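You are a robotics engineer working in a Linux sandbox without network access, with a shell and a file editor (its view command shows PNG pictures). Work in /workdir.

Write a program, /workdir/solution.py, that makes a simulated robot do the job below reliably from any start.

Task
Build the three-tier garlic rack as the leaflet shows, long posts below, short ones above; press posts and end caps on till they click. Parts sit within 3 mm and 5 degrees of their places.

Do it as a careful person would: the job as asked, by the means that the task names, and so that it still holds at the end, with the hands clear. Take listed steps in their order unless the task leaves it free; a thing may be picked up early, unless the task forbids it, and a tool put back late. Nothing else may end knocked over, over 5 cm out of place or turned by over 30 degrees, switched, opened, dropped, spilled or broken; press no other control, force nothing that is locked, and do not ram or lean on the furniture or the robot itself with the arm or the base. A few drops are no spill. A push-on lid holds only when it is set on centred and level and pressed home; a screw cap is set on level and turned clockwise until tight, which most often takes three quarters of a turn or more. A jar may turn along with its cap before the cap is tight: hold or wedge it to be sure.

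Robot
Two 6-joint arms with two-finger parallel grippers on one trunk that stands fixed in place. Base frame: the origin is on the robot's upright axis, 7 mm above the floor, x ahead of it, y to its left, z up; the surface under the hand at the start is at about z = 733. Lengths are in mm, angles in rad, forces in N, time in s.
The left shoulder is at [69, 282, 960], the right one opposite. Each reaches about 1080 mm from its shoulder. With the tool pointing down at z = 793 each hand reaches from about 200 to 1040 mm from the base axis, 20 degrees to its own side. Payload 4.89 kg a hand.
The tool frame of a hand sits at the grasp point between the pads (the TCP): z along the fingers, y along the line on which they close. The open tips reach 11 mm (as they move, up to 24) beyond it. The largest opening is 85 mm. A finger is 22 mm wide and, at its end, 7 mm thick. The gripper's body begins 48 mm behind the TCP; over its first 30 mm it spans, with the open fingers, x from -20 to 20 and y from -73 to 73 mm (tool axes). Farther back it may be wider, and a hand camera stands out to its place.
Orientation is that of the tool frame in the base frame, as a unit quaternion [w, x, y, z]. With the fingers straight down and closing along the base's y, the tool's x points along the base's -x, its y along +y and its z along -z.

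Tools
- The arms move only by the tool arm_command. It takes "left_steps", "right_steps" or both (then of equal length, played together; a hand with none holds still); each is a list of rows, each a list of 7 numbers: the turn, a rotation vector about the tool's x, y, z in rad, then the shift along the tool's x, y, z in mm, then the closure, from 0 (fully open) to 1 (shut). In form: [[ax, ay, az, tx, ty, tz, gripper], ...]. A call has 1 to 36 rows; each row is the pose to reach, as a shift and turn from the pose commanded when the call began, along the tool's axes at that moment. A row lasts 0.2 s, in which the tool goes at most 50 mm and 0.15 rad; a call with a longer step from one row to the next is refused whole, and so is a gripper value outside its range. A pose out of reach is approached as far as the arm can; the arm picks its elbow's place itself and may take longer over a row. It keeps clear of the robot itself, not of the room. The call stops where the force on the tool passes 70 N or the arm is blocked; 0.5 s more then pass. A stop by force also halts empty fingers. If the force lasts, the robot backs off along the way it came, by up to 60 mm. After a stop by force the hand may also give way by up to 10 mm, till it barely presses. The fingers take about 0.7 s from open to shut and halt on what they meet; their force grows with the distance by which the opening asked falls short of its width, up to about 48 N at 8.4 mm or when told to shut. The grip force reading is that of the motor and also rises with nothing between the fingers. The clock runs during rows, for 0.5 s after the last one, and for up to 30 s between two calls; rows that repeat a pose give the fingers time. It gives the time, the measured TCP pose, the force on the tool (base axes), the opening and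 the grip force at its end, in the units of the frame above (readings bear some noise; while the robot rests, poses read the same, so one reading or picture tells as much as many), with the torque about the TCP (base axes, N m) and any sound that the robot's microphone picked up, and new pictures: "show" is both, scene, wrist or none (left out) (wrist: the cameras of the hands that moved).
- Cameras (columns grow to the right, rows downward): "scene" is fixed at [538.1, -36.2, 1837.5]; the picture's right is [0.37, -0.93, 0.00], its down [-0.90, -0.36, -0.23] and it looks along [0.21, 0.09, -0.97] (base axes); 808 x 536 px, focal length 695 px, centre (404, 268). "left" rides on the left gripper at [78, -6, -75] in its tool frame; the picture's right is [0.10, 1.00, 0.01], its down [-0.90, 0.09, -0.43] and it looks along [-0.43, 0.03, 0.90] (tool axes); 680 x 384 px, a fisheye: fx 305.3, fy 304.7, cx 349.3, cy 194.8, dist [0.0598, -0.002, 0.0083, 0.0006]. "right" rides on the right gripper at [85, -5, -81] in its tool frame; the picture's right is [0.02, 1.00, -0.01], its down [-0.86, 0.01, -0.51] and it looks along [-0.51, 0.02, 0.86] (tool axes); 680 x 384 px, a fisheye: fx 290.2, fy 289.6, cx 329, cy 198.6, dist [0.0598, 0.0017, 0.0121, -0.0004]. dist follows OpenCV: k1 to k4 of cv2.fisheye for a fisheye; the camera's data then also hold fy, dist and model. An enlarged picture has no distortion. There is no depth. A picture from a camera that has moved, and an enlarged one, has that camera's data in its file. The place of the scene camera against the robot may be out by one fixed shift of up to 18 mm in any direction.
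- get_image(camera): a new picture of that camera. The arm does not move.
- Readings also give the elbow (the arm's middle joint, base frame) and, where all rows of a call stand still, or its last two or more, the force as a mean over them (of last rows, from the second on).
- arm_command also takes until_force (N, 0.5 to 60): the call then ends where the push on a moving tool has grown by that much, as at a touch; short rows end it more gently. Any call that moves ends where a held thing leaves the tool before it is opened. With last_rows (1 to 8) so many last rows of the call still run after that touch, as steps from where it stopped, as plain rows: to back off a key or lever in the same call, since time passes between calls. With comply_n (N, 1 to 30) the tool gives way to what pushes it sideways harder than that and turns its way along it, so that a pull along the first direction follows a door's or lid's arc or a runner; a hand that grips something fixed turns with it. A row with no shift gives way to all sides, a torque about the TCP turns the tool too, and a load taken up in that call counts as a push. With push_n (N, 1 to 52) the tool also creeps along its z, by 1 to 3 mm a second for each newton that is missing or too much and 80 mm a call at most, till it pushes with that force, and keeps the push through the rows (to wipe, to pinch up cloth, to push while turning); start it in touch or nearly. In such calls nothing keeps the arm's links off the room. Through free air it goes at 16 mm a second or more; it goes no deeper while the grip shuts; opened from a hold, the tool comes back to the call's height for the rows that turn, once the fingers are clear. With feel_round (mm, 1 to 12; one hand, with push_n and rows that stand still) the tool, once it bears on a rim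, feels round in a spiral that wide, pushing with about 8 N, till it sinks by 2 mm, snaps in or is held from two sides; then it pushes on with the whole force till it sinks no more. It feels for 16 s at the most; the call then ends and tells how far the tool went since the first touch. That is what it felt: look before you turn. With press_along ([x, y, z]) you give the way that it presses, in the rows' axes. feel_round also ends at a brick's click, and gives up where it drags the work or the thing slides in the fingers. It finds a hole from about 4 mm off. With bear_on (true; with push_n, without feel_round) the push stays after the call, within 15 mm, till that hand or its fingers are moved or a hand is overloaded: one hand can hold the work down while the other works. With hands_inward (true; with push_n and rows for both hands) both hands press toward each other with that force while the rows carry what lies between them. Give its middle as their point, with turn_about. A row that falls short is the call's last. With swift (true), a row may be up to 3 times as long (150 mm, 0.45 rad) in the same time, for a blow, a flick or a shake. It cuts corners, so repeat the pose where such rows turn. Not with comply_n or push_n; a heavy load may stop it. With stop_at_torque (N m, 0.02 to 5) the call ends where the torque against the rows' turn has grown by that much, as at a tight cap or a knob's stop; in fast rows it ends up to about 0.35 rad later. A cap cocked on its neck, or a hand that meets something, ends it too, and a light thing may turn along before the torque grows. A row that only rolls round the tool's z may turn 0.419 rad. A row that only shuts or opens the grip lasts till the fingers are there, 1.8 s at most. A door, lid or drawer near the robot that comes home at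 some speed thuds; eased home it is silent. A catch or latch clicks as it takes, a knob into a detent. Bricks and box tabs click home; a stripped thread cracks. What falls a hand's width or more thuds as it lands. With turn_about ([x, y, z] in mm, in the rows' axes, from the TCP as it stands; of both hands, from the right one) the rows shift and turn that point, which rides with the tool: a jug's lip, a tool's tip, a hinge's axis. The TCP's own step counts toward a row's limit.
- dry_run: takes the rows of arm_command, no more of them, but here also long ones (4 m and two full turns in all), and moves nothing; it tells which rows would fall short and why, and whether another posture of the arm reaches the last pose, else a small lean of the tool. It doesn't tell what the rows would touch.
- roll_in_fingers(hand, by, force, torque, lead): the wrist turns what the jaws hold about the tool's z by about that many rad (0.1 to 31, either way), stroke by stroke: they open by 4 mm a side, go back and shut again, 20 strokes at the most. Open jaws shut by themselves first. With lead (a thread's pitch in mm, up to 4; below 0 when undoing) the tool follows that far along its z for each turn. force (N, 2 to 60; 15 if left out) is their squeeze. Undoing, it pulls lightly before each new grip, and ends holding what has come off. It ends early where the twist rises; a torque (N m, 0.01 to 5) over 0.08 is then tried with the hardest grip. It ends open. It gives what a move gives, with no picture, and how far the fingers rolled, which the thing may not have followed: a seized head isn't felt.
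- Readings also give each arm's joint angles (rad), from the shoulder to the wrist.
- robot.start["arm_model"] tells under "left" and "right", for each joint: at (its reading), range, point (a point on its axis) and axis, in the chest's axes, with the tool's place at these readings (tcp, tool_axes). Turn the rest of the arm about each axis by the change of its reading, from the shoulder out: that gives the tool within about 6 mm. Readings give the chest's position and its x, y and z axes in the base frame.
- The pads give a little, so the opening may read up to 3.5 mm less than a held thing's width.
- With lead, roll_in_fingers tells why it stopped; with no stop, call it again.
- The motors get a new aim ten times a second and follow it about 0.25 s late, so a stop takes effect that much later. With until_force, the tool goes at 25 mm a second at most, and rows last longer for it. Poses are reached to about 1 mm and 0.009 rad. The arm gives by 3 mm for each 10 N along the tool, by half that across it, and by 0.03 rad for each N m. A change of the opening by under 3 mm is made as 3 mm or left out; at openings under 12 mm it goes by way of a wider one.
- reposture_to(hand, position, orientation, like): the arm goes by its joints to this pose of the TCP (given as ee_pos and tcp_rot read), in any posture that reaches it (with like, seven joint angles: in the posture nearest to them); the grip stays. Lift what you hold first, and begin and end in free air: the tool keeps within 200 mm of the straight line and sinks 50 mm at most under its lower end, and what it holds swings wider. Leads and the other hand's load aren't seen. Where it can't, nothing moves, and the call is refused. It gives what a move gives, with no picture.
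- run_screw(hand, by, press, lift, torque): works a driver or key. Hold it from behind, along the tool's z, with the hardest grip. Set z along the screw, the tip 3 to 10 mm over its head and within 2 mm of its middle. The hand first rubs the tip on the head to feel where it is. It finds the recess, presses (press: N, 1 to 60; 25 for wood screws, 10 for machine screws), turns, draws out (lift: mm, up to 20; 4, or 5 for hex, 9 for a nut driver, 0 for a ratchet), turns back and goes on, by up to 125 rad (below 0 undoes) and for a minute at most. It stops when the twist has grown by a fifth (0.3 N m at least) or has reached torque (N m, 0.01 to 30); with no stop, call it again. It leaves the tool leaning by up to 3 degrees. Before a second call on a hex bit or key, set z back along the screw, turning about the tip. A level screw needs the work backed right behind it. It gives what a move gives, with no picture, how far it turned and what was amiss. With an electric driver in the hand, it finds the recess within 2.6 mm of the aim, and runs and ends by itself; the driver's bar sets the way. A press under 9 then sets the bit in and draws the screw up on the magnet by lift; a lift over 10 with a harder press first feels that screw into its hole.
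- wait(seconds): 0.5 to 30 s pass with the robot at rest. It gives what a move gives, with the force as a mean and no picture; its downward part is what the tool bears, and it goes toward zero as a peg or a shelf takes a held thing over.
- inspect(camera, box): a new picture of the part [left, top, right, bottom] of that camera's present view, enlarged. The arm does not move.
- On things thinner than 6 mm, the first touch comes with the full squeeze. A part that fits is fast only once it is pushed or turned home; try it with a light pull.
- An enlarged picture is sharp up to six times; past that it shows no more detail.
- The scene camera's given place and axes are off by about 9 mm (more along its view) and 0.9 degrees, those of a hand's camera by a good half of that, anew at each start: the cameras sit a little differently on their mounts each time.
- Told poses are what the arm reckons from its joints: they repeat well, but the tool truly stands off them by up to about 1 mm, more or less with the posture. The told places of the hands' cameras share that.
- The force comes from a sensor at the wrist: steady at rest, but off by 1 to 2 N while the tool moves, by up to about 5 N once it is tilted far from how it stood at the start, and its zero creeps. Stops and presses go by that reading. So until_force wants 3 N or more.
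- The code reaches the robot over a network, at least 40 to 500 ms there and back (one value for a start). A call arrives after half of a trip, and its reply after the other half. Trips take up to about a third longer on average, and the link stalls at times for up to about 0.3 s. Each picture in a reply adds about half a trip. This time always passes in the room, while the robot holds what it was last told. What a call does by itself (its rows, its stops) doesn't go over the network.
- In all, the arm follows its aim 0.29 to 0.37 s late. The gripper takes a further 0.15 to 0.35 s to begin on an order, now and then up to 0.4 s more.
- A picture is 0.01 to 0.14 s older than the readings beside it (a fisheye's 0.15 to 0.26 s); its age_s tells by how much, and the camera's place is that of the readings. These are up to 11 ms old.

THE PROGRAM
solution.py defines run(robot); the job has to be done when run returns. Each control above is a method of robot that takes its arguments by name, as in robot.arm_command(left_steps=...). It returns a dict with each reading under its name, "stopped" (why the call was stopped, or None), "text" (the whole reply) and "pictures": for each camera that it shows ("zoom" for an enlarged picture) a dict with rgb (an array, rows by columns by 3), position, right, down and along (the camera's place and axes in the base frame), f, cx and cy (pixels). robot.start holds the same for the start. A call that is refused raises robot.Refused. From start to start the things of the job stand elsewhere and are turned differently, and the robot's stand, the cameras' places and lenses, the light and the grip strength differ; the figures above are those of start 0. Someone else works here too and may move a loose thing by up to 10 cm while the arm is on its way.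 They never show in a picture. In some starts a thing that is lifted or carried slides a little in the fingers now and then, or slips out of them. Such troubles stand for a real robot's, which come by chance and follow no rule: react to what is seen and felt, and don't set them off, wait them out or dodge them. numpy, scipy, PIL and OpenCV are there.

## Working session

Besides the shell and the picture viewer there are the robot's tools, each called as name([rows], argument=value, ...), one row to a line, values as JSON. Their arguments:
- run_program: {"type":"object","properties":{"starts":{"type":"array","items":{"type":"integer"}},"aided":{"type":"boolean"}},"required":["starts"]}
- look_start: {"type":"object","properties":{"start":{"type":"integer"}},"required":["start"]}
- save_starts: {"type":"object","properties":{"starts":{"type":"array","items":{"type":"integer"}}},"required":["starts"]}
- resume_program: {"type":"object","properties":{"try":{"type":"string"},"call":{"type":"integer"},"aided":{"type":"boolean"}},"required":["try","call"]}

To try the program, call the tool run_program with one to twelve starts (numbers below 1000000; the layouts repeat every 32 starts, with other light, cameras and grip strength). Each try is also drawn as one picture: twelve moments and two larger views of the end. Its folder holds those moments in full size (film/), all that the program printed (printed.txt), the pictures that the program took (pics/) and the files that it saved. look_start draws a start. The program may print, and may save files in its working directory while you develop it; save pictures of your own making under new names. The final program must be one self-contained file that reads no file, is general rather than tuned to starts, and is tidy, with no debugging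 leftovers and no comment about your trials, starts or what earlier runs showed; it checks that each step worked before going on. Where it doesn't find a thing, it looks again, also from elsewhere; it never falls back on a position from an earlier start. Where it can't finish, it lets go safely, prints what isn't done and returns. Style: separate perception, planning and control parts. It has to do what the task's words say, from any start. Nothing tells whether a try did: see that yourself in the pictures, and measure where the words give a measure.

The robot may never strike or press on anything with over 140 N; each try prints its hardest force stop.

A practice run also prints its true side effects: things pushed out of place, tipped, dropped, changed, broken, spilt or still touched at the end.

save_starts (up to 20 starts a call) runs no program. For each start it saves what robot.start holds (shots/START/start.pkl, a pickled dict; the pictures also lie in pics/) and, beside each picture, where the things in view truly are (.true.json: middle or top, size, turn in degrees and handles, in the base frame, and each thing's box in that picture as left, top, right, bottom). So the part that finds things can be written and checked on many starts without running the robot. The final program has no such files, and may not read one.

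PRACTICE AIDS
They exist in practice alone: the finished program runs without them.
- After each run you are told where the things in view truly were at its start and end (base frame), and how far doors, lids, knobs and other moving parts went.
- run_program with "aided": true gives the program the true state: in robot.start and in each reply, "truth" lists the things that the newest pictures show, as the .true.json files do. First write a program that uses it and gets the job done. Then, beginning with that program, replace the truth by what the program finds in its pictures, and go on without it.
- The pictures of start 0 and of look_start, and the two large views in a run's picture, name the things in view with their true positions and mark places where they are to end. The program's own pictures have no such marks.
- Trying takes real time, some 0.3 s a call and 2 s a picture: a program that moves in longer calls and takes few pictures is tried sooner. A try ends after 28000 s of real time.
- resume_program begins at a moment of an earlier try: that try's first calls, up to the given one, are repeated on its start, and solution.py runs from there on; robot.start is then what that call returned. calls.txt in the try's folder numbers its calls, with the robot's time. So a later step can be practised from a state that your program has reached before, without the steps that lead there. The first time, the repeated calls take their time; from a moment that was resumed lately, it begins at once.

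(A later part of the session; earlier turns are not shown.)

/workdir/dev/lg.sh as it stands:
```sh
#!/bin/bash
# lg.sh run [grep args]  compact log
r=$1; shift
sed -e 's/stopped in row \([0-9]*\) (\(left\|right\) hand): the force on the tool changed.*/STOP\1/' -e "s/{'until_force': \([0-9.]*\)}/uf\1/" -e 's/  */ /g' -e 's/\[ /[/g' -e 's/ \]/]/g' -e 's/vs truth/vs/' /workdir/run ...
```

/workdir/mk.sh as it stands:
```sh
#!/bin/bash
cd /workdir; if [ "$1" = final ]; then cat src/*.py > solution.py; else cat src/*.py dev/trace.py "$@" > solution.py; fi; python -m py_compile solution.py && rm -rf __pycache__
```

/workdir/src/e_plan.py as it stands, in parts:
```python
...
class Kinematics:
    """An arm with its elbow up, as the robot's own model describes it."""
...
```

```bash
cd /workdir
./mk.sh && python -c "import solution"
```

```text
(no output)
```

run_program(starts=[300,364,256,257,260,261,262,263,264,265,270,271], aided=true)

```text
start 300: the program ran to its end; ended at 595 s after 229 calls; force stops 0; side effects: none; picture: runs/022_start300/film.png
truly, at the start (base frame, mm): green basket middle [911.0, -4.0, 763.0], turned -114.0 degrees; yellow basket middle [765.0, 353.0, 763.0], turned -84.0 degrees; red basket middle [856.0, -365.0, 763.0], turned -112.0 degrees; long post middle [747.0, -155.0, 783.0], turned 32.0 degrees; long post middle [846.0, 175.0, 783.0], turned -45.0 degrees; long post middle [793.0, -190.0, 783.0], turned 49.0 degrees; long post middle [766.0, 125.0, 783.0], turned -23.0 degrees; short post middle [756.0, 186.0, 771.0], turned 14.0 degrees; short post middle [772.0, -12.0, 771.0], turned 4.0 degrees; short post middle [851.0, -159.0, 747.0], turned 126.0 degrees; short post middle [1067.0,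 -119.0, 747.0], turned -171.0 degrees; end cap middle [711.0, 106.0, 748.0], turned -73.0 degrees; end cap middle [694.0, 44.0, 748.0], turned -6.0 degrees; end cap middle [730.0, -4.0, 748.0], turned 7.0 degrees; end cap middle [702.0, -144.0, 748.0], turned 18.0 degrees
truly, at the end (base frame, mm): green basket middle [912.0, -4.0, 763.0], turned -114.0 degrees; yellow basket middle [913.0, -4.0, 881.0], turned -114.0 degrees; red basket middle [914.0, -4.0, 976.0], turned -114.0 degrees; long post middle [995.0, 43.0, 822.0], turned 38.0 degrees; long post middle [893.0, 88.0, 822.0], turned -39.0 degrees; long post middle [830.0, -51.0, 822.0], turned 70.0 degrees; long post middle [932.0, -97.0, 822.0], turned -48.0 degrees; short post middle [893.0, 89.0, 929.0], turned 20.0 degrees; short post middle [831.0, -51.0, 929.0], turned 10.0 degrees; short post middle [933.0, -97.0, 929.0], turned 111.0 degrees; short post middle [995.0, 43.0, 929.0], turned 126.0 degrees; end cap middle [894.0, 89.0, 1001.0], turned -113.0 degrees; end cap middle [933.0, -96.0, 1001.0], turned -30.0 degrees; end cap middle [831.0, -51.0, 1001.0], turned 13.0 degrees; end cap middle [996.0, 43.0, 1001.0], turned 9.0 degrees
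The rack is built.

start 364: the program ran to its end; ended at 725 s after 274 calls; force stops 0; side effects: none; picture: runs/022_start364/film.png
truly, at the start (base frame, mm): green basket middle [911.0, -3.0, 763.0], turned -114.0 degrees; yellow basket middle [765.0, 353.0, 763.0], turned -84.0 degrees; red basket middle [856.0, -364.0, 763.0], turned -111.0 degrees; long post middle [747.0, -155.0, 783.0], turned 32.0 degrees; long post middle [846.0, 175.0, 783.0], turned -45.0 degrees; long post middle [793.0, -190.0, 783.0], turned 49.0 degrees; long post middle [766.0, 126.0, 783.0], turned -23.0 degrees; short post middle [756.0, 186.0, 771.0], turned 14.0 degrees; short post middle [772.0, -12.0, 771.0], turned 4.0 degrees; short post middle [851.0, -159.0, 747.0], turned 126.0 degrees; short post middle [1067.0, -118.0, 747.0], turned -171.0 degrees; end cap middle [711.0, 106.0, 748.0], turned -73.0 degrees; end cap middle [694.0, 44.0, 748.0], turned -6.0 degrees; end cap middle [730.0, -4.0, 748.0], turned 7.0 degrees; end cap middle [702.0, -144.0, 748.0], turned 18.0 degrees
truly, at the end (base frame, mm): green basket middle [910.0, -4.0, 763.0], turned -114.0 degrees; yellow basket middle [911.0, -4.0, 881.0], turned -114.0 degrees; red basket middle [912.0, -4.0, 976.0], turned -114.0 degrees; long post middle [993.0, 43.0, 822.0], turned 39.0 degrees; long post middle [891.0, 89.0, 822.0], turned -40.0 degrees; long post middle [828.0, -51.0, 822.0], turned 30.0 degrees; long post middle [930.0, -97.0, 822.0], turned -47.0 degrees; short post middle [891.0, 89.0, 929.0], turned 20.0 degrees; short post middle [829.0, -50.0, 929.0], turned 29.0 degrees; short post middle [931.0, -96.0, 929.0], turned 111.0 degrees; short post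 middle [993.0, 43.0, 929.0], turned -177.0 degrees; end cap middle [892.0, 89.0, 1001.0], turned -112.0 degrees; end cap middle [931.0, -96.0, 1001.0], turned -30.0 degrees; end cap middle [829.0, -51.0, 1001.0], turned 14.0 degrees; end cap middle [994.0, 43.0, 1001.0], turned 9.0 degrees
Looking again: the long post slipped out of the fingers.
The rack is built.

start 256: the program ran to its end; ended at 561 s after 232 calls; force stops 0; side effects: none; picture: runs/022_start256/film.png
truly, at the start (base frame, mm): green basket middle [833.0, -47.0, 758.0], turned -4.0 degrees; yellow basket middle [735.0, 324.0, 758.0], turned -143.0 degrees; red basket middle [761.0, -353.0, 758.0], turned -128.0 degrees; long post middle [729.0, 38.0, 778.0], turned 15.0 degrees; long post middle [724.0, -174.0, 778.0], turned 27.0 degrees; long post middle [836.0, 118.0, 778.0], turned -36.0 degrees; long post middle [821.0, -237.0, 778.0], turned -14.0 degrees; short post middle [662.0, -250.0, 766.0], turned 14.0 degrees; short post middle [703.0, -120.0, 766.0], turned 7.0 degrees; short post middle [768.0, 92.0, 766.0], turned 15.0 degrees; short post middle [797.0, 125.0, 766.0], turned -27.0 degrees; end cap middle [684.0, 122.0, 743.0], turned -15.0 degrees; end cap middle [621.0, -55.0, 743.0], turned 5.0 degrees; end cap middle [646.0, -2.0, 743.0], turned 15.0 degrees; end cap middle [663.0, -104.0, 743.0], turned 24.0 degrees; leaflet middle [1032.0, 337.0, 867.0], turned -78.0 degrees
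truly, at the end (base frame, mm): green basket middle [833.0, -46.0, 758.0], turned -4.0 degrees; yellow basket middle [834.0, -46.0, 879.0], turned 176.0 degrees; red basket middle [834.0, -46.0, 977.0], turned 176.0 degrees; long post middle [759.0, 17.0, 818.0], turned 11.0 degrees; long post middle [915.0, 5.0, 818.0], turned 39.0 degrees; long post middle [751.0, -98.0, 818.0], turned -55.0 degrees; long post middle [907.0, -109.0, 818.0], turned -4.0 degrees; short post middle [752.0, -97.0, 928.0], turned 25.0 degrees; short post middle [916.0, 6.0, 928.0], turned 18.0 degrees; short post middle [760.0, 17.0, 928.0], turned 11.0 degrees; short post middle [908.0, -109.0, 928.0], turned -46.0 degrees; end cap middle [760.0, 17.0, 1002.0], turned -48.0 degrees; end cap middle [917.0, 6.0, 1002.0], turned 2.0 degrees; end cap middle [752.0, -98.0, 1002.0], turned 26.0 degrees; end cap middle [909.0, -109.0, 1002.0], turned 34.0 degrees
Looking again: the fingers didn't close on the red basket.
The rack is built.

start 257: the program ran to its end; ended at 551 s after 247 calls; force stops 0; side effects: none; picture: runs/022_start257/film.png
truly, at the start (base frame, mm): green basket middle [805.0, -31.0, 776.0], turned -172.0 degrees; red basket middle [724.0, -348.0, 776.0], turned 90.0 degrees; yellow basket middle [738.0, 395.0, 776.0], turned 32.0 degrees; long post middle [760.0, 161.0, 798.0], turned -10.0 degrees; long post middle [843.0, -184.0, 798.0], turned -37.0 degrees; long post middle [922.0, 94.0, 798.0], turned 22.0 degrees; long post middle [733.0, -209.0, 798.0], turned 18.0 degrees; short post middle [603.0, -190.0, 785.0], turned -17.0 degrees; short post middle [756.0, -180.0, 785.0], turned 1.0 degrees; short post middle [702.0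, 149.0, 785.0], turned -19.0 degrees; short post middle [667.0, 129.0, 785.0], turned 3.0 degrees; end cap middle [636.0, 52.0, 760.0], turned 78.0 degrees; end cap middle [611.0, 3.0, 760.0], turned 69.0 degrees; end cap middle [615.0, -60.0, 760.0], turned -32.0 degrees; end cap middle [614.0, -111.0, 760.0], turned -21.0 degrees; leaflet middle [970.0, 352.0, 876.0], turned -93.0 degrees
truly, at the end (base frame, mm): green basket middle [807.0, -31.0, 776.0], turned -172.0 degrees; red basket middle [808.0, -31.0, 904.0], turned -172.0 degrees; yellow basket middle [809.0, -31.0, 1008.0], turned 8.0 degrees; long post middle [898.0, -80.0, 840.0], turned -32.0 degrees; long post middle [717.0, 19.0, 840.0], turned -14.0 degrees; long post middle [882.0, 40.0, 840.0], turned -29.0 degrees; long post middle [733.0, -102.0, 840.0], turned -4.0 degrees; short post middle [734.0, -102.0, 956.0], turned -25.0 degrees; short post middle [898.0, -80.0, 956.0], turned -23.0 degrees; short post middle [882.0, 40.0, 956.0], turned -26.0 degrees; short post middle [718.0, 19.0, 956.0], turned -5.0 degrees; end cap middle [899.0, -80.0, 1035.0], turned 86.0 degrees; end cap middle [719.0, 18.0, 1035.0], turned 62.0 degrees; end cap middle [883.0, 40.0, 1035.0], turned -10.0 degrees; end cap middle [735.0, -102.0, 1035.0], turned 17.0 degrees
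The rack is built.

start 260: the program ran to its end; ended at 1573 s after 511 calls; force stops 0; side effects: rack cap1 on the floor; picture: runs/022_start260/film.png
truly, at the start (base frame, mm): green basket middle [864.0, 3.0, 773.0], turned -167.0 degrees; red basket middle [762.0, 377.0, 773.0], turned -162.0 degrees; yellow basket middle [883.0, -349.0, 773.0], turned -8.0 degrees; long post middle [781.0, 224.0, 795.0], turned -7.0 degrees; long post middle [972.0, -143.0, 795.0], turned -3.0 degrees; long post middle [743.0, -121.0, 795.0], turned 0.0 degrees; long post middle [779.0, 167.0, 795.0], turned -36.0 degrees; short post middle [850.0, 156.0, 782.0], turned 48.0 degrees; short post middle [883.0, -205.0, 782.0], turned 20.0 degrees; short post middle [838.0, -126.0, 782.0], turned 1.0 degrees; short post middle [855.0, 230.0, 782.0], turned -19.0 degrees; end cap middle [844.0, 103.0, 758.0], turned 42.0 degrees; end cap middle [690.0, 75.0, 758.0], turned 28.0 degrees; end cap middle [720.0, -31.0, 758.0], turned 20.0 degrees; end cap middle [789.0, -118.0, 758.0], turned 20.0 degrees
truly, at the end (base frame, mm): green basket middle [865.0, 3.0, 773.0], turned -168.0 degrees; red basket middle [865.0, 3.0, 901.0], turned -168.0 degrees; yellow basket middle [866.0, 3.0, 1003.0], turned 12.0 degrees; long post middle [933.0, 80.0, 837.0], turned -169.0 degrees; long post middle [958.0, -38.0, 837.0], turned -6.0 degrees; long post middle [797.0, -73.0, 837.0], turned -2.0 degrees; long post middle [772.0, 45.0, 837.0], turned -38.0 degrees; short post middle [772.0, 44.0, 952.0], turned 46.0 degrees; short post middle [798.0, -73.0, 952.0], turned 33.0 degrees; short post middle [959.0, -39.0, 952.0], turned -47.0 degrees;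 short post middle [933.0, 79.0, 952.0], turned -36.0 degrees; end cap middle [933.0, 80.0, 1030.0], turned 69.0 degrees; end cap middle [-598.0, -1381.0, 18.0], turned -12.0 degrees; end cap middle [773.0, 45.0, 1030.0], turned 17.0 degrees; end cap middle [959.0, -38.0, 1030.0], turned 1.0 degrees
Looking again: the long post slipped out of the fingers.
Looking again: the cap slipped out of the fingers.
Looking again: no way is found to go on.
Looking again: no way is found to go on.
Looking again: no way is found to go on.
Looking again: no way is found to go on.
Looking again: no way is found to go on.
Looking again: no way is found to go on.
Looking again: no way is found to go on.
Not done: a cap isn't on.

start 261: the program ran to its end; ended at 597 s after 249 calls; force stops 0; side effects: none; picture: runs/022_start261/film.png
truly, at the start (base frame, mm): green basket middle [837.0, -14.0, 771.0], turned -125.0 degrees; yellow basket middle [732.0, 317.0, 771.0], turned -102.0 degrees; red basket middle [964.0, -367.0, 771.0], turned 60.0 degrees; long post middle [747.0, -166.0, 793.0], turned 11.0 degrees; long post middle [903.0, -158.0, 793.0], turned -14.0 degrees; long post middle [712.0, 169.0, 793.0], turned -12.0 degrees; long post middle [676.0, -174.0, 793.0], turned -5.0 degrees; short post middle [806.0, -204.0, 780.0], turned -31.0 degrees; short post middle [645.0, 132.0, 780.0], turned 7.0 degrees; short post middle [773.0, 109.0, 780.0], turned -3.0 degrees; short post middle [832.0, 170.0, 780.0], turned -29.0 degrees; end cap middle [682.0, 85.0, 756.0], turned 144.0 degrees; end cap middle [662.0, 16.0, 756.0], turned 138.0 degrees; end cap middle [680.0, -31.0, 756.0], turned -8.0 degrees; end cap middle [656.0, -91.0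, 756.0], turned -13.0 degrees
truly, at the end (base frame, mm): green basket middle [838.0, -15.0, 771.0], turned -125.0 degrees; yellow basket middle [838.0, -15.0, 900.0], turned -125.0 degrees; red basket middle [839.0, -16.0, 1003.0], turned 55.0 degrees; long post middle [935.0, 18.0, 836.0], turned 21.0 degrees; long post middle [840.0, -117.0, 836.0], turned -19.0 degrees; long post middle [741.0, -48.0, 836.0], turned -17.0 degrees; long post middle [836.0, 88.0, 836.0], turned 5.0 degrees; short post middle [841.0, -118.0, 951.0], turned -21.0 degrees; short post middle [836.0, 87.0, 951.0], turned 2.0 degrees; short post middle [936.0, 18.0, 951.0], turned 6.0 degrees; short post middle [741.0, -49.0, 951.0], turned -19.0 degrees; end cap middle [841.0, -118.0, 1030.0], turned 124.0 degrees; end cap middle [742.0, -49.0, 1030.0], turned 118.0 degrees; end cap middle [936.0, 18.0, 1030.0], turned 2.0 degrees; end cap middle [837.0, 87.0, 1030.0], turned -63.0 degrees
Looking again: the red basket isn't where it was.
The rack is built.

start 262: the program ran to its end; ended at 581 s after 248 calls; force stops 0; side effects: none; picture: runs/022_start262/film.png
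truly, at the start (base frame, mm): green basket middle [857.0, 94.0, 759.0], turned -39.0 degrees; red basket middle [802.0, 470.0, 759.0], turned -171.0 degrees; yellow basket middle [825.0, -281.0, 759.0], turned -149.0 degrees; long post middle [687.0, -116.0, 782.0], turned 41.0 degrees; long post middle [789.0, 246.0, 782.0], turned 26.0 degrees; long post middle [934.0, -102.0, 782.0], turned -11.0 degrees; long post middle [902.0, 229.0, 782.0], turned -3.0 degrees; short post middle [680.0, 272.0, 769.0], turned 18.0 degrees; short post middle [733.0, -98.0, 769.0], turned 16.0 degrees; short post middle [822.0, -115.0, 769.0], turned -9.0 degrees; short post middle [845.0, 235.0, 769.0], turned 39.0 degrees; end cap middle [740.0, 275.0, 743.0], turned 72.0 degrees; end cap middle [677.0, 135.0, 743.0], turned 20.0 degrees; end cap middle [684.0, 72.0, 743.0], turned 91.0 degrees; end cap middle [691.0, -35.0, 743.0], turned 64.0 degrees
truly, at the end (base frame, mm): green basket middle [859.0, 92.0, 759.0], turned -39.0 degrees; red basket middle [859.0, 91.0, 895.0], turned 141.0 degrees; yellow basket middle [860.0, 91.0, 1004.0], turned -39.0 degrees; long post middle [750.0, 98.0, 827.0], turned 47.0 degrees; long post middle [967.0, 86.0, 827.0], turned 2.0 degrees; long post middle [886.0, -13.0, 827.0], turned -6.0 degrees; long post middle [832.0, 197.0, 827.0], turned -12.0 degrees; short post middle [832.0, 196.0, 950.0], turned 9.0 degrees; short post middle [751.0, 97.0, 950.0], turned 37.0 degrees; short post middle [886.0, -14.0, 950.0], turned -4.0 degrees; short post middle [967.0, 85.0, 950.0], turned 135.0 degrees; end cap middle [832.0, 196.0, 1033.0], turned -12.0 degrees; end cap middle [968.0, 85.0, 1033.0], turned 26.0 degrees; end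 cap middle [887.0, -14.0, 1033.0], turned 98.0 degrees; end cap middle [751.0, 97.0, 1033.0], turned 100.0 degrees
The rack is built.

start 263: the program ran to its end; ended at 479 s after 223 calls; force stops 0; side effects: none; picture: runs/022_start263/film.png
truly, at the start (base frame, mm): green basket middle [853.0, -41.0, 765.0], turned -62.0 degrees; red basket middle [898.0, -422.0, 765.0], turned -96.0 degrees; yellow basket middle [910.0, 362.0, 765.0], turned -53.0 degrees; long post middle [839.0, 193.0, 787.0], turned 29.0 degrees; long post middle [779.0, -175.0, 787.0], turned -18.0 degrees; long post middle [684.0, -158.0, 787.0], turned -21.0 degrees; long post middle [877.0, -198.0, 787.0], turned -58.0 degrees; short post middle [713.0, 210.0, 774.0], turned -12.0 degrees; short post middle [736.0, -205.0, 774.0], turned -16.0 degrees; short post middle [984.0, 145.0, 774.0], turned 3.0 degrees; short post middle [761.0, 187.0, 774.0], turned -7.0 degrees; end cap middle [702.0, 87.0, 748.0], turned 112.0 degrees; end cap middle [708.0, 36.0, 748.0], turned 178.0 degrees; end cap middle [702.0, -33.0, 748.0], turned -143.0 degrees; end cap middle [677.0, -64.0, 748.0], turned -10.0 degrees
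truly, at the end (base frame, mm): green basket middle [854.0, -40.0, 765.0], turned -62.0 degrees; red basket middle [855.0, -40.0, 898.0], turned -62.0 degrees; yellow basket middle [856.0, -40.0, 1005.0], turned -62.0 degrees; long post middle [758.0, 6.0, 831.0], turned 12.0 degrees; long post middle [950.0, -86.0, 831.0], turned -19.0 degrees; long post middle [869.0, 65.0, 831.0], turned -8.0 degrees; long post middle [839.0, -146.0, 831.0], turned -45.0 degrees; short post middle [951.0, -86.0, 952.0], turned -16.0 degrees; short post middle [840.0, -146.0, 952.0], turned -2.0 degrees; short post middle [870.0, 65.0, 952.0], turned 1.0 degrees; short post middle [759.0, 6.0, 952.0], turned -9.0 degrees; end cap middle [760.0, 6.0, 1033.0], turned 110.0 degrees; end cap middle [871.0, 65.0, 1033.0], turned -124.0 degrees; end cap middle [951.0, -87.0, 1033.0], turned -144.0 degrees; end cap middle [840.0, -146.0, 1033.0], turned 48.0 degrees
The rack is built.

start 264: the program ran to its end; ended at 543 s after 235 calls; force stops 0; side effects: none; picture: runs/022_start264/film.png
truly, at the start (base frame, mm): green basket middle [827.0, 74.0, 763.0], turned -85.0 degrees; red basket middle [814.0, -313.0, 763.0], turned 176.0 degrees; yellow basket middle [749.0, 454.0, 763.0], turned -126.0 degrees; long post middle [627.0, 223.0, 786.0], turned 28.0 degrees; long post middle [681.0, 226.0, 786.0], turned -10.0 degrees; long post middle [767.0, 217.0, 786.0], turned 14.0 degrees; long post middle [877.0, 243.0, 786.0], turned 44.0 degrees; short post middle [801.0, -137.0, 773.0], turned 44.0 degrees; short post middle [726.0, -122.0, 773.0], turned 22.0 degrees; short post middle [815.0, -55.0, 773.0], turned -9.0 degrees; short post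 middle [816.0, -97.0, 773.0], turned -8.0 degrees; end cap middle [664.0, 148.0, 747.0], turned 151.0 degrees; end cap middle [648.0, 54.0, 747.0], turned 171.0 degrees; end cap middle [700.0, -61.0, 747.0], turned -72.0 degrees; end cap middle [666.0, 10.0, 747.0], turned -8.0 degrees
truly, at the end (base frame, mm): green basket middle [830.0, 76.0, 763.0], turned -85.0 degrees; red basket middle [830.0, 76.0, 897.0], turned -85.0 degrees; yellow basket middle [830.0, 76.0, 1005.0], turned 95.0 degrees; long post middle [774.0, -16.0, 830.0], turned 3.0 degrees; long post middle [885.0, 168.0, 830.0], turned -19.0 degrees; long post middle [900.0, -5.0, 830.0], turned 4.0 degrees; long post middle [759.0, 157.0, 830.0], turned 34.0 degrees; short post middle [774.0, -16.0, 951.0], turned 49.0 degrees; short post middle [886.0, 167.0, 951.0], turned 42.0 degrees; short post middle [760.0, 157.0, 951.0], turned -49.0 degrees; short post middle [900.0, -5.0, 951.0], turned -63.0 degrees; end cap middle [901.0, -5.0, 1033.0], turned 155.0 degrees; end cap middle [885.0, 168.0, 1033.0], turned 160.0 degrees; end cap middle [775.0, -16.0, 1033.0], turned -37.0 degrees; end cap middle [759.0, 157.0, 1033.0], turned -18.0 degrees
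Looking again: the fingers didn't close on the yellow basket.
The rack is built.

start 265: the program ran to its end; ended at 487 s after 219 calls; force stops 0; side effects: none; picture: runs/022_start265/film.png
truly, at the start (base frame, mm): green basket middle [890.0, -104.0, 777.0], turned 68.0 degrees; red basket middle [865.0, 223.0, 777.0], turned 64.0 degrees; yellow basket middle [787.0, -496.0, 777.0], turned -100.0 degrees; long post middle [750.0, -60.0, 800.0], turned -12.0 degrees; long post middle [819.0, 69.0, 800.0], turned -39.0 degrees; long post middle [704.0, -247.0, 800.0], turned 26.0 degrees; long post middle [750.0, -303.0, 800.0], turned 6.0 degrees; short post middle [703.0, -301.0, 787.0], turned 6.0 degrees; short post middle [722.0, -214.0, 787.0], turned -17.0 degrees; short post middle [749.0, 61.0, 787.0], turned 4.0 degrees; short post middle [899.0, 49.0, 787.0], turned -20.0 degrees; end cap middle [776.0, 0.0, 760.0], turned 16.0 degrees; end cap middle [688.0, 4.0, 760.0], turned -16.0 degrees; end cap middle [724.0, -110.0, 760.0], turned 16.0 degrees; end cap middle [701.0, -62.0, 760.0], turned 4.0 degrees
truly, at the end (base frame, mm): green basket middle [892.0, -103.0, 777.0], turned 67.0 degrees; red basket middle [893.0, -102.0, 913.0], turned 67.0 degrees; yellow basket middle [893.0, -102.0, 1022.0], turned 67.0 degrees; long post middle [985.0, -47.0, 845.0], turned -5.0 degrees; long post middle [867.0, 3.0, 845.0], turned -58.0 degrees; long post middle [798.0, -158.0, 845.0], turned -26.0 degrees; long post middle [917.0, -209.0, 845.0], turned 13.0 degrees; short post middle [917.0, -208.0, 968.0], turned 13.0 degrees; short post middle [799.0, -158.0, 968.0], turned -10.0 degrees; short post middle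 [986.0, -47.0, 968.0], turned -18.0 degrees; short post middle [868.0, 4.0, 968.0], turned 32.0 degrees; end cap middle [918.0, -208.0, 1051.0], turned 7.0 degrees; end cap middle [800.0, -158.0, 1051.0], turned -24.0 degrees; end cap middle [869.0, 4.0, 1051.0], turned 39.0 degrees; end cap middle [987.0, -46.0, 1051.0], turned 26.0 degrees
The rack is built.

start 270: the program ran to its end; ended at 521 s after 233 calls; force stops 0; side effects: none; picture: runs/022_start270/film.png
truly, at the start (base frame, mm): green basket middle [918.0, -79.0, 760.0], turned 73.0 degrees; yellow basket middle [871.0, 210.0, 760.0], turned 15.0 degrees; red basket middle [899.0, -399.0, 760.0], turned -92.0 degrees; long post middle [852.0, -195.0, 781.0], turned -44.0 degrees; long post middle [746.0, -25.0, 781.0], turned 8.0 degrees; long post middle [988.0, 57.0, 781.0], turned 21.0 degrees; long post middle [840.0, 56.0, 781.0], turned 39.0 degrees; short post middle [784.0, -179.0, 743.0], turned -156.0 degrees; short post middle [819.0, -251.0, 769.0], turned -31.0 degrees; short post middle [797.0, 86.0, 769.0], turned 19.0 degrees; short post middle [914.0, -251.0, 769.0], turned -43.0 degrees; end cap middle [793.0, 35.0, 744.0], turned -25.0 degrees; end cap middle [800.0, -12.0, 744.0], turned 167.0 degrees; end cap middle [763.0, -65.0, 744.0], turned -74.0 degrees; end cap middle [771.0, -329.0, 744.0], turned -91.0 degrees
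truly, at the end (base frame, mm): green basket middle [919.0, -78.0, 760.0], turned 74.0 degrees; yellow basket middle [919.0, -78.0, 887.0], turned 74.0 degrees; red basket middle [919.0, -77.0, 990.0], turned -106.0 degrees; long post middle [838.0, -140.0, 824.0], turned -31.0 degrees; long post middle [954.0, -174.0, 824.0], turned 8.0 degrees; long post middle [1000.0, -15.0, 824.0], turned 19.0 degrees; long post middle [884.0, 18.0, 824.0], turned 38.0 degrees; short post middle [1000.0, -15.0, 939.0], turned 58.0 degrees; short post middle [954.0, -173.0, 939.0], turned -18.0 degrees; short post middle [884.0, 18.0, 939.0], turned 18.0 degrees; short post middle [838.0, -140.0, 939.0], turned -28.0 degrees; end cap middle [884.0, 18.0, 1017.0], turned -44.0 degrees; end cap middle [1000.0, -15.0, 1017.0], turned 137.0 degrees; end cap middle [954.0, -173.0, 1017.0], turned -75.0 degrees; end cap middle [839.0, -140.0, 1017.0], turned -62.0 degrees
The rack is built.

start 271: the program ran to its end; ended at 567 s after 234 calls; force stops 0; side effects: none; picture: runs/022_start271/film.png
truly, at the start (base frame, mm): green basket middle [881.0, 36.0, 770.0], turned 5.0 degrees; yellow basket middle [785.0, -299.0, 770.0], turned -148.0 degrees; red basket middle [829.0, 378.0, 770.0], turned 26.0 degrees; long post middle [695.0, 182.0, 791.0], turned 1.0 degrees; long post middle [834.0, -87.0, 791.0], turned 51.0 degrees; long post middle [726.0, -68.0, 791.0], turned -21.0 degrees; long post middle [758.0, 51.0, 791.0], turned 18.0 degrees; short post middle [713.0, 139.0, 779.0], turned 35.0 degrees; short post middle [797.0, -95.0, 779.0], turned -2.0 degrees; short post middle [878.0, -101.0, 779.0], turned -5.0 degrees; short post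 middle [709.0, 66.0, 779.0], turned 15.0 degrees; end cap middle [673.0, 123.0, 756.0], turned 51.0 degrees; end cap middle [660.0, 2.0, 756.0], turned -2.0 degrees; end cap middle [734.0, -16.0, 756.0], turned -26.0 degrees; end cap middle [653.0, -99.0, 756.0], turned 26.0 degrees
truly, at the end (base frame, mm): green basket middle [882.0, 36.0, 770.0], turned 5.0 degrees; yellow basket middle [883.0, 36.0, 890.0], turned -175.0 degrees; red basket middle [884.0, 36.0, 986.0], turned 5.0 degrees; long post middle [801.0, 86.0, 830.0], turned 21.0 degrees; long post middle [810.0, -27.0, 830.0], turned 55.0 degrees; long post middle [964.0, -14.0, 830.0], turned -16.0 degrees; long post middle [955.0, 99.0, 830.0], turned 23.0 degrees; short post middle [955.0, 99.0, 938.0], turned 25.0 degrees; short post middle [964.0, -13.0, 938.0], turned 2.0 degrees; short post middle [811.0, -26.0, 938.0], turned -16.0 degrees; short post middle [801.0, 86.0, 938.0], turned 34.0 degrees; end cap middle [802.0, 86.0, 1011.0], turned 26.0 degrees; end cap middle [811.0, -26.0, 1011.0], turned 18.0 degrees; end cap middle [965.0, -14.0, 1011.0], turned -5.0 degrees; end cap middle [956.0, 99.0, 1011.0], turned 30.0 degrees
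The rack is built.
```

```bash
cd /workdir; for r in runs/01[0-8]_* runs/02[1-9]*; do [ -f $r/log.txt ] && W=150 dev/lg.sh $(basename $r) -E "CARRY|thud|stock.*new \[\(" | awk -v r=$(basename $r) '/CARRY/{c=$0} /thud/{print r, c; print "    ", $0; f=1} /stock/&&f{print "    ",$0; f=0}'; done | sed -e 's/array//g' -e 's/ lean.*//' -e 's/stock.*new//' 
```

```text
011_start14 [43 120] CARRY right long post [745. -25. 782.] -> [953. -175. 776.] seat
     [49 140] cmd r {} [763.8, -39.3, 930.6] F [-1.5, 0.5, -0.2] w 0.0 thud stopped in row 7 (right hand): the held thing left the tool; the commanded pose
     [65 186]  [('long post', ([743., -25., 782.]), ([-0., 0., 1.]))]
011_start27 [17 50] CARRY left green basket [925. 103. 766.] -> [900. 75. 740.] seat
     [24 84] cmd l {} [853.7, 117.2, 892.7] F [0.1, -0.3, 0.1] w 0.0 thud stopped in row 10 (left hand): the held thing left the tool; the commanded pose i
     [40 130]  [('green basket', ([924., 100., 766.]), ([0., 0., 1.]))]
011_start27 [40 130] CARRY left green basket [924. 100. 766.] -> [900. 75. 740.] seat
     [47 158] cmd l {} [908.6, 44.3, 904.0] F [-0.3, -0.3, 0.1] w 0.0 thud stopped in row 9 (left hand): the held thing left the tool; the commanded pose i
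     [63 205]  [('green basket', ([918., 85., 766.]), ([-0., 0., 1.]))]
016_start30 [230 517] CARRY left cap [738. 226. 744.] -> [841. 127. 991.] seat
     [235 530] cmd l {} [742.4, 218.4, 916.9] F [-0.5, 0.2, 0.3] w 0.0 thud stopped in row 7 (left hand): the held thing left the tool; the commanded pose 
     [251 576]  [('cap', ([726., 224., 745.]), ([-0.74, -0.67, 0.]))]
017_start149 [171 486] CARRY right short post [735. -46. 770.] -> [819. -320. 907.] seat
     [176 500] cmd r {} [747.7, -88.1, 919.6] F [0.5, 0.1, 0.0] w 0.0 thud stopped in row 8 (right hand): the held thing left the tool; the commanded pose 
     [193 554]  [('short post', ([737., -50., 770.]), ([-0., -0., 1.]))]
017_start149 [247 690] CARRY right cap [748. -123. 746.] -> [841. -155. 1011.] seat
     [252 706] cmd r {} [744.5, -123.1, 953.4] F [0.7, 0.6, -0.1] w 0.0 thud stopped in row 7 (right hand): the held thing left the tool; the commanded pos
     [269 761]  [('cap', ([682., -294., 746.]), ([-0.77, -0.63, 0.]))]
017_start157 [163 429] CARRY left short post [672. -164. 771.] -> [817. 58. 907.] seat
     [169 452] cmd l {} [766.7, -19.0, 961.4] F [-0.9, -0.6, -0.4] w 0.0 thud stopped in row 12 (left hand): the held thing left the tool; the commanded po
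     [185 503]  [('short post', ([723., -84., 771.]), ([0., -0., 1.]))]
017_start157 [201 548] CARRY right red basket [917. -322. 762.] -> [879. -24. 968.] seat
     [207 574] cmd r {} [840.1, -168.5, 1048.6] F [-0.3, 0.3, -0.7] w 0.0 thud stopped in row 22 (right hand): the held thing left the tool; the commanded 
     [223 625]  [('red basket', ([877., -276., 762.]), ([0., 0., 1.]))]
017_start162 [131 295] CARRY right short post [976. -108. 743.] -> [866. -136. 743.] aside
     [138 320] cmd r {} [898.7, -167.2, 875.3] F [-0.4, 0.2, 0.2] w 22.8 thud stopped in row 9 (right hand): the held thing left the tool; the commanded po
     [154 368]  [('short post', ([960., -159., 743.]), ([-0.26, 0.97, 0.]))]
018_start150 [154 404] CARRY right cap [819. 159. 755.] -> [988. -48. 1004.] seat
     [159 419] cmd r {} [810.1, 150.6, 970.8] F [-1.7, 0.5, 0.0] w 0.0 thud stopped in row 8 (right hand): the held thing left the tool; the commanded pose
     [176 474]  [('cap', ([721., 139., 755.]), ([0.79, -0.61, 0.]))]
021_start259 [31 99] CARRY left long post [830. 233. 785.] -> [720. 370. 735.] aside
     [36 113] cmd l {} [720.6, 370.1, 860.2] F [0.4, 0.9, 1.1] w 0.0 thud stopped in row 16 (left hand): the held thing left the tool; the commanded pose i
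     [52 159]  [('long post', ([719., 367., 785.]), ([-0., 0., 1.]))]
022_start260 [47 114] CARRY left long post [780. 224. 794.] -> [931. 80. 788.] seat
     [54 134] cmd l {} [809.7, 195.3, 942.3] F [-1.2, 0.4, -0.1] w 0.0 thud stopped in row 8 (left hand): the held thing left the tool; the commanded pose 
     [71 180]  [('long post', ([725., 247., 756.]), ([-0.9 , 0.44, 0.]))]
022_start260 [232 541] CARRY right cap [690. 75. 757.] -> [798. -73. 1019.] seat
     [238 562] cmd r {} [701.7, 54.4, 990.1] F [0.0, 0.0, 0.4] w 0.0 thud, thud stopped in row 9 (right hand): the held thing left the tool; the commanded 
022_start260 [232 541] CARRY right cap [690. 75. 757.] -> [798. -73. 1019.] seat
     [239 568] cmd r {} [479.7, -520.3, 1079.7] F [-0.2, -0.5, 0.7] w 0.0 thud, thud, thud, thud 
```

```bash
cd /workdir && for s in 256 264 261 364; do W=170 dev/lg.sh 022_start$s -B4 -A3 "PRINT Looking"; echo; done; python dev/sum.py 022 | cut -c1-170 | grep -v "no way\|CARRY" | head -60
```

```text
[133 319] CARRY right red basket [761. -352. 758.] -> [832. -45. 952.] seat lean 0/0 camz -0.0 cost 0.0
[135 323] refit red basket True d [-0.2 -0.6 -0.] tilt [-0. 0. -0.] gap 0.6 sup [1. 0.84] vs [0.3 -0.1 0.3] tilt 0
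[136 329] cmd r uf6.0 [807.1, -387.5, 766.9] F [-0.7, -1.1, 1.0] w 25.7 
[138 333] take failed: widths [25.7, 0.0, 26.1] wanted 3.8
[138 333] PRINT Looking again: the fingers didn't close on the red basket.
[155 382] rack True d [0.5 -0.4 -0.1] rot [-0. -2. 1.] sup [0.85 4.71] vs [-0.2 0.3 0.7] tilt 0
[155 382] refit red basket False d [0. 0. 0.] tilt [0. 0. 0.] gap 0.0 sup [0.04 3.03] vs [73.3 -4.1 0.3] tilt 0
[155 382] stock 2s 7 missing {} new [('red basket', array([689., -349., 758.]), array([0., 0., 1.]))]

[134 302] CARRY left yellow basket [749. 454. 765.] -> [829. 76. 979.] seat lean 0/0 camz 0.0 cost 0.0
[136 307] refit yellow basket True d [0.6 -0. 0.] tilt [-0. -0. -0.] gap 0.6 sup [0.87 0.82] vs [0.3 -0. 1.7] tilt 0
[137 312] cmd l uf6.0 [800.2, 417.6, 769.6] F [0.5, 0.4, 0.4] w 26.1 
[139 316] take failed: widths [26.1, 0.0, 26.1] wanted 4.2
[139 316] PRINT Looking again: the fingers didn't close on the yellow basket.
[155 362] rack True d [0.2 0.4 -0.5] rot [1. 1. -2.] sup [0.94 4.34] vs [-0.9 0. 1.4] tilt 0
[155 362] refit yellow basket False d [0. 0. 0.] tilt [0. 0. 0.] gap 0.0 sup [0.04 2.24] vs [12.3 -49. 1.7] tilt 0
[155 362] stock 2s 7 missing {} new [('yellow basket', array([737., 503., 765.]), array([0., -0., 1.]))]

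[154 358] nudge [-0.4 0.3 -7.5] [739.9 -48.6 967.9] F [-2.1 1.8 27.4] w 19.1
[155 360] nudge [0.4 -0.3 15.5] [740.1 -48.7 967.9] F [0.5 0.1 -0.2] w 19.1
[157 363] CARRY right red basket [965. -367. 772.] -> [837. -15. 977.] seat lean 10/10 camz -0.2 cost 0.1
[160 375] refit red basket False d [0. 0. 0.] tilt [0. 0. 0.] gap 0.0 sup [0.04 0.97] vs [-58.3 -57.5 0.9] tilt 0
[160 375] PRINT Looking again: the red basket isn't where it was.
[176 423] rack True d [0.6 -0.2 -0.] rot [0. 1. -1.] sup [0.97 4.57] vs [-0.5 0. 0.3] tilt 0
[176 423] refit red basket False d [0. 0. 0.] tilt [0. 0. 0.] gap 0.0 sup [0.05 2.1] vs [-58.3 -57.5 0.9] tilt 0
[176 423] stock 2s 7 missing {} new [('red basket', array([1022., -308., 772.]), array([-0., 0., 1.]))]

[82 232] cmd r uf6.0 [792.0, -189.2, 807.7] F [0.4, -0.6, 0.4] w 35.3 
[84 236] cmd r {} [792.3, -188.0, 927.4] F [0.7, 0.0, 0.4] w 0.0 stopped in row 6 (right hand): the held thing left the tool; the commanded pose is now the measured one
[84 236] ARRIVE the long post slipped out of the fingers from [792. -189.2 808.] goal [827.8 -50.52 879.41] [-0. -0. -1.] at [792.3 -188. 927.4] slack 58 roll -0.07 15
[84 236] TEXT "time_s: 236.2\nleft_ee_pos: [479.8, 519.4, 1080.4]\nleft_tcp_rot: [-0.001, -0.001, 1.0, -0.001]\nleft_force: [0.9, -0.2, 0.4]\nleft_ft_torque: [0.03, 0.15,
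[84 236] PRINT Looking again: the long post slipped out of the fingers.
[101 287] rack True d [0.2 -0.3 -0.1] rot [-2. -0. -1.] sup [0.91 5.67] vs [0. 0.1 -0.3] tilt 0
[101 287] refit long post False d [0. 0. 0.] tilt [0. 0. 0.] gap 0.0 sup [0.05 6.74] vs [-102. 45.3 -0.2] tilt 0
[101 287] stock 5s 7 missing {} new [('long post', array([766., -148., 748.]), array([-0.78, 0.63, 0.]))]

== 022_start256
  [138 333] take failed: widths [25.7, 0.0, 26.1] wanted 3.8
  [138 333] PRINT Looking again: the fingers didn't close on the red basket.
  [155 382] refit red basket False d [0. 0. 0.] tilt [0. 0. 0.] gap 0.0 sup [0.04 3.03] vs [73.3 -4.1 0.3] tilt 0
  tips 0 maxF 27 lat 3.5 minF 1
== 022_start257
  tips 0 maxF 52 lat 4.8 minF -1
== 022_start260
  [51 126] refit long post True d [1.1 -0.3 0.] tilt [0. -0. 0.] gap 1.2 sup [0.63 0.89] vs [0.4 -0.8 -1.2] tilt 0
  [54 134] cmd l {} [809.7, 195.3, 942.3] F [-1.2, 0.4, -0.1] w 0.0 thud STOP8
  [54 134] PRINT Looking again: the long post slipped out of the fingers.
  [71 180] refit long post False d [0. 0. 0.] tilt [0. 0. 0.] gap 0.0 sup [0.01 4.79] vs [-26.2 117.4 -1.4] tilt 0
  [71 180] refit long post False d [0. 0. 0.] tilt [0. 0. 0.] gap 0.0 sup [0.04 6.6] vs [-25.7 117.2 -1.4] tilt 0
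  [107 281] held red basket SLID d [0.4 -0.3 -3.] tilt [-4. 2. -0.] sup [0.97 0.21] vs [0.4 -0.3 1.1] tilt 1
  RETRY x2
  [186 448] held yellow basket SLID d [0.5 -0.2 -6.1] tilt [-6. 3. -0.] sup [0.96 0.29] vs [0.5 -0.8 -0.7] tilt 1
  [238 562] cmd r {} [701.7, 54.4, 990.1] F [0.0, 0.0, 0.4] w 0.0 thud, thud STOP9
  [238 562] PRINT Looking again: the cap slipped out of the fingers.
  [239 568] cmd r {} [479.7, -520.3, 1079.7] F [-0.2, -0.5, 0.7] w 0.0 thud, thud, thud, thud
  [255 610] refit cap False d [0. 0. 0.] tilt [0. 0. 0.] gap 0.0 sup [0.12 1.59] vs [25.3 -118.2 -0.6] tilt 0
  [255 610] stock 5s 7 missing {'cap': 1} new []
  [266 653] refit cap False d [0. 0. 0.] tilt [0. 0. 0.] gap 0.0 sup [0.12 1.97] vs [25.2 -118. -0.6] tilt 0
  [266 653] stock 8s 11 missing {'cap': 1} new []
  [277 692] refit cap False d [0. 0. 0.] tilt [0. 0. 0.] gap 0.0 sup [0.11 1.98] vs [25.2 -118. -0.7] tilt 0
  [277 692] stock 11s 15 missing {'cap': 1} new []
  [293 752] refit cap False d [0. 0. 0.] tilt [0. 0. 0.] gap 0.0 sup [0.1 1.63] vs [25.3 -118.2 -0.8] tilt 0
  [293 752] stock 5s 7 missing {'cap': 1} new []
  [304 795] refit cap False d [0. 0. 0.] tilt [0. 0. 0.] gap 0.0 sup [0.09 2.05] vs [25.3 -118. -0.9] tilt 0
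  [304 795] stock 8s 11 missing {'cap': 1} new []
  [315 834] refit cap False d [0. 0. 0.] tilt [0. 0. 0.] gap 0.0 sup [0.11 2.05] vs [25.3 -117.9 -0.9] tilt 0
  [315 834] stock 11s 15 missing {'cap': 1} new []
  [331 894] refit cap False d [0. 0. 0.] tilt [0. 0. 0.] gap 0.0 sup [0.11 1.65] vs [25.4 -118. -0.5] tilt 0
  [331 894] stock 5s 7 missing {'cap': 1} new []
  [342 937] refit cap False d [0. 0. 0.] tilt [0. 0. 0.] gap 0.0 sup [0.1 2.06] vs [25.4 -117.9 -0.6] tilt 0
  [342 937] stock 8s 11 missing {'cap': 1} new []
  [354 978] refit cap False d [0. 0. 0.] tilt [0. 0. 0.] gap 0.0 sup [0.1 2.06] vs [25.4 -117.9 -0.6] tilt 0
  [354 978] stock 12s 15 missing {'cap': 1} new []
  [371 1041] refit cap False d [0. 0. 0.] tilt [0. 0. 0.] gap 0.0 sup [0.11 1.58] vs [25.3 -118.2 -0.6] tilt 0
  [371 1041] stock 5s 7 missing {'cap': 1} new []
  [382 1083] refit cap False d [0. 0. 0.] tilt [0. 0. 0.] gap 0.0 sup [0.1 1.97] vs [25.2 -118.1 -0.7] tilt 0
  [382 1083] stock 8s 11 missing {'cap': 1} new []
  [394 1124] refit cap False d [0. 0. 0.] tilt [0. 0. 0.] gap 0.0 sup [0.1 1.97] vs [25.2 -118. -0.7] tilt 0
  [394 1124] stock 12s 15 missing {'cap': 1} new []
  [411 1187] refit cap False d [0. 0. 0.] tilt [0. 0. 0.] gap 0.0 sup [0.11 1.57] vs [25.2 -118.2 -0.6] tilt 0
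  [411 1187] stock 5s 7 missing {'cap': 1} new []
  [422 1230] refit cap False d [0. 0. 0.] tilt [0. 0. 0.] gap 0.0 sup [0.09 1.99] vs [25.2 -118.1 -0.7] tilt 0
  [422 1230] stock 9s 11 missing {'cap': 1} new []
  [433 1271] refit cap False d [0. 0. 0.] tilt [0. 0. 0.] gap 0.0 sup [0.09 2.] vs [25.2 -118. -0.7] tilt 0
  [433 1271] stock 12s 15 missing {'cap': 1} new []
  [449 1333] refit cap False d [0. 0. 0.] tilt [0. 0. 0.] gap 0.0 sup [0.11 1.64] vs [25.2 -118.1 -0.5] tilt 0
  [449 1333] stock 5s 7 missing {'cap': 1} new []
  [461 1376] refit cap False d [0. 0. 0.] tilt [0. 0. 0.] gap 0.0 sup [0.09 1.95] vs [25.2 -118. -0.6] tilt 0
  [461 1376] stock 8s 11 missing {'cap': 1} new []
  [472 1416] refit cap False d [0. 0. 0.] tilt [0. 0. 0.] gap 0.0 sup [0.09 1.95] vs [25.2 -118.1 -0.6] tilt 0
  [472 1416] stock 10s 15 missing {'cap': 1} new []
  [488 1473] refit cap False d [0. 0. 0.] tilt [0. 0. 0.] gap 0.0 sup [0.11 1.67] vs [25.3 -118.2 -0.6] tilt 0
  [488 1473] stock 5s 7 missing {'cap': 1} new []
  [499 1515] refit cap False d [0. 0. 0.] tilt [0. 0. 0.] gap 0.0 sup [0.09 2.09] vs [25.2 -118. -0.6] tilt 0
  [499 1515] stock 8s 11 missing {'cap': 1} new []
  [510 1555] refit cap False d [0. 0. 0.] tilt [0. 0. 0.] gap 0.0 sup [0.1 2.1] vs [25.3 -117.9 -0.6] tilt 0
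```

```bash
cd /workdir && W=170 dev/lg.sh 022_start260 -B4 -A16 "held red basket SLID"; python dev/sum.py 022 | cut -c1-170 | grep -v "no way\|CARRY\|refit cap False\|missing {'cap" | tail -n +19
```

```text
[99 259] cmd l uf6.0 [914.7, 85.5, 816.2] F [-2.4, -1.1, -1.3] w 19.6 snap STOP6
[101 262] CARRY left red basket [762. 377. 772.] -> [865. 4. 875.] seat lean 0/0 camz 0.0 cost 0.0
[103 267] refit red basket True d [0.5 -0.3 -0.] tilt [-0. -0. -0.] gap 0.6 sup [1. 0.82] vs [0.3 -0. -0.8] tilt 0
[104 273] cmd l uf6.0 [744.0, 434.7, 779.3] F [-0.6, 0.7, 0.3] w 26.4 
[107 281] held red basket SLID d [0.4 -0.3 -3.] tilt [-4. 2. -0.] sup [0.97 0.21] vs [0.4 -0.3 1.1] tilt 1
[108 281] rack True d [0.1 0. -0.5] rot [0. -1. -8.] sup [0.95 0.76] vs [0.2 0.6 -0.1] tilt 0
[108 281] aim [852.33 62.43 910.33] w 4.0
[110 286] cmd l uf6.0 [852.5, 62.4, 925.5] F [-0.2, -0.4, -2.3] w 4.0 
[111 288] cmd l uf6.0 [852.8, 61.9, 911.4] F [-0.9, 0.7, -1.2] w 4.0 STOP6
[114 292] refit red basket True d [0. -0.4 -0.4] tilt [-1. 1. -0.] gap 1.0 sup [1. 0.64] vs [0.3 0.2 -1.1] tilt 0
[114 292] CARRY right short post [838. -127. 781.] -> [958. -38. 916.] seat lean 30/30 camz -0.5 cost 0.3
[117 304] refit short post True d [-0.1 0.4 0.] tilt [-0. 0. 0.] gap 0.4 sup [0.81 1.] vs [-0.6 -0.2 -0.8] tilt 0
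[118 309] cmd r uf6.0 [836.1, -128.4, 796.5] F [0.2, 0.4, 2.4] w 36.9 
[121 314] held short post d [-0.3 -0.2 0.1] tilt [0. 1. -0.] sup [0.99 0.56] vs [0. -0.5 -0.8] tilt 0
[122 314] rack True d [0.1 -1.2 -0.4] rot [-0. 1. -5.] sup [1. 0.49] vs [0.3 -0.6 -1.1] tilt 0
[122 314] aim [956.15 -39.84 966.17] w 19.9
[124 318] cmd r uf6.0 [956.2, -39.8, 981.6] F [1.3, -0.3, 1.1] w 19.9 
[125 320] cmd r uf6.0 [956.0, -39.7, 967.5] F [1.3, 0.0, 2.2] w 19.9 STOP6
[125 320] PRESS grip
[126 321] cmd r {} [956.0, -39.9, 966.2] F [0.8, -0.5, 12.7] w 19.9 snap 
[126 321] nudge [-0. -0. -8.5] [956. -39.9 966.2] F [0.8 -0.5 12.7] w 19.9
  [239 568] cmd r {} [479.7, -520.3, 1079.7] F [-0.2, -0.5, 0.7] w 0.0 thud, thud, thud, thud
  [511 1573] PRINT Not done: a cap isn't on.
  tips 0 maxF 24 lat 4.5 minF 1
== 022_start261
  [160 375] refit red basket False d [0. 0. 0.] tilt [0. 0. 0.] gap 0.0 sup [0.04 0.97] vs [-58.3 -57.5 0.9] tilt 0
  [160 375] PRINT Looking again: the red basket isn't where it was.
  [176 423] refit red basket False d [0. 0. 0.] tilt [0. 0. 0.] gap 0.0 sup [0.05 2.1] vs [-58.3 -57.5 0.9] tilt 0
  tips 0 maxF 38 lat 3.2 minF -1
== 022_start262
  tips 0 maxF 51 lat 3.9 minF -0
== 022_start263
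  tips 0 maxF 29 lat 2.5 minF 0
== 022_start264
  [139 316] take failed: widths [26.1, 0.0, 26.1] wanted 4.2
  [139 316] PRINT Looking again: the fingers didn't close on the yellow basket.
  [155 362] refit yellow basket False d [0. 0. 0.] tilt [0. 0. 0.] gap 0.0 sup [0.04 2.24] vs [12.3 -49. 1.7] tilt 0
  tips 0 maxF 28 lat 2.2 minF -0
== 022_start265
  tips 0 maxF 38 lat 3.7 minF 0
== 022_start270
  tips 0 maxF 26 lat 3.8 minF 0
== 022_start271
  tips 0 maxF 37 lat 4.8 minF -0
== 022_start300
  [35 131] refit long post True d [-0.3 0.4 0.] tilt [0. 0. 0.] gap 0.5 sup [0.49 0.66] vs [-0.9 0.5 -0.3] tilt 0
  tips 0 maxF 44 lat 4.2 minF -1
== 022_start364
  [84 236] PRINT Looking again: the long post slipped out of the fingers.
  [101 287] refit long post False d [0. 0. 0.] tilt [0. 0. 0.] gap 0.0 sup [0.05 6.74] vs [-102. 45.3 -0.2] tilt 0
  [138 400] held short post SLID d [2.4 2.5 -1.5] tilt [-27. -31. -1.] sup [0.96 0.76] vs [-0.6 -0. -0.4] tilt 1
  tips 0 maxF 40 lat 8.2 minF 1
```

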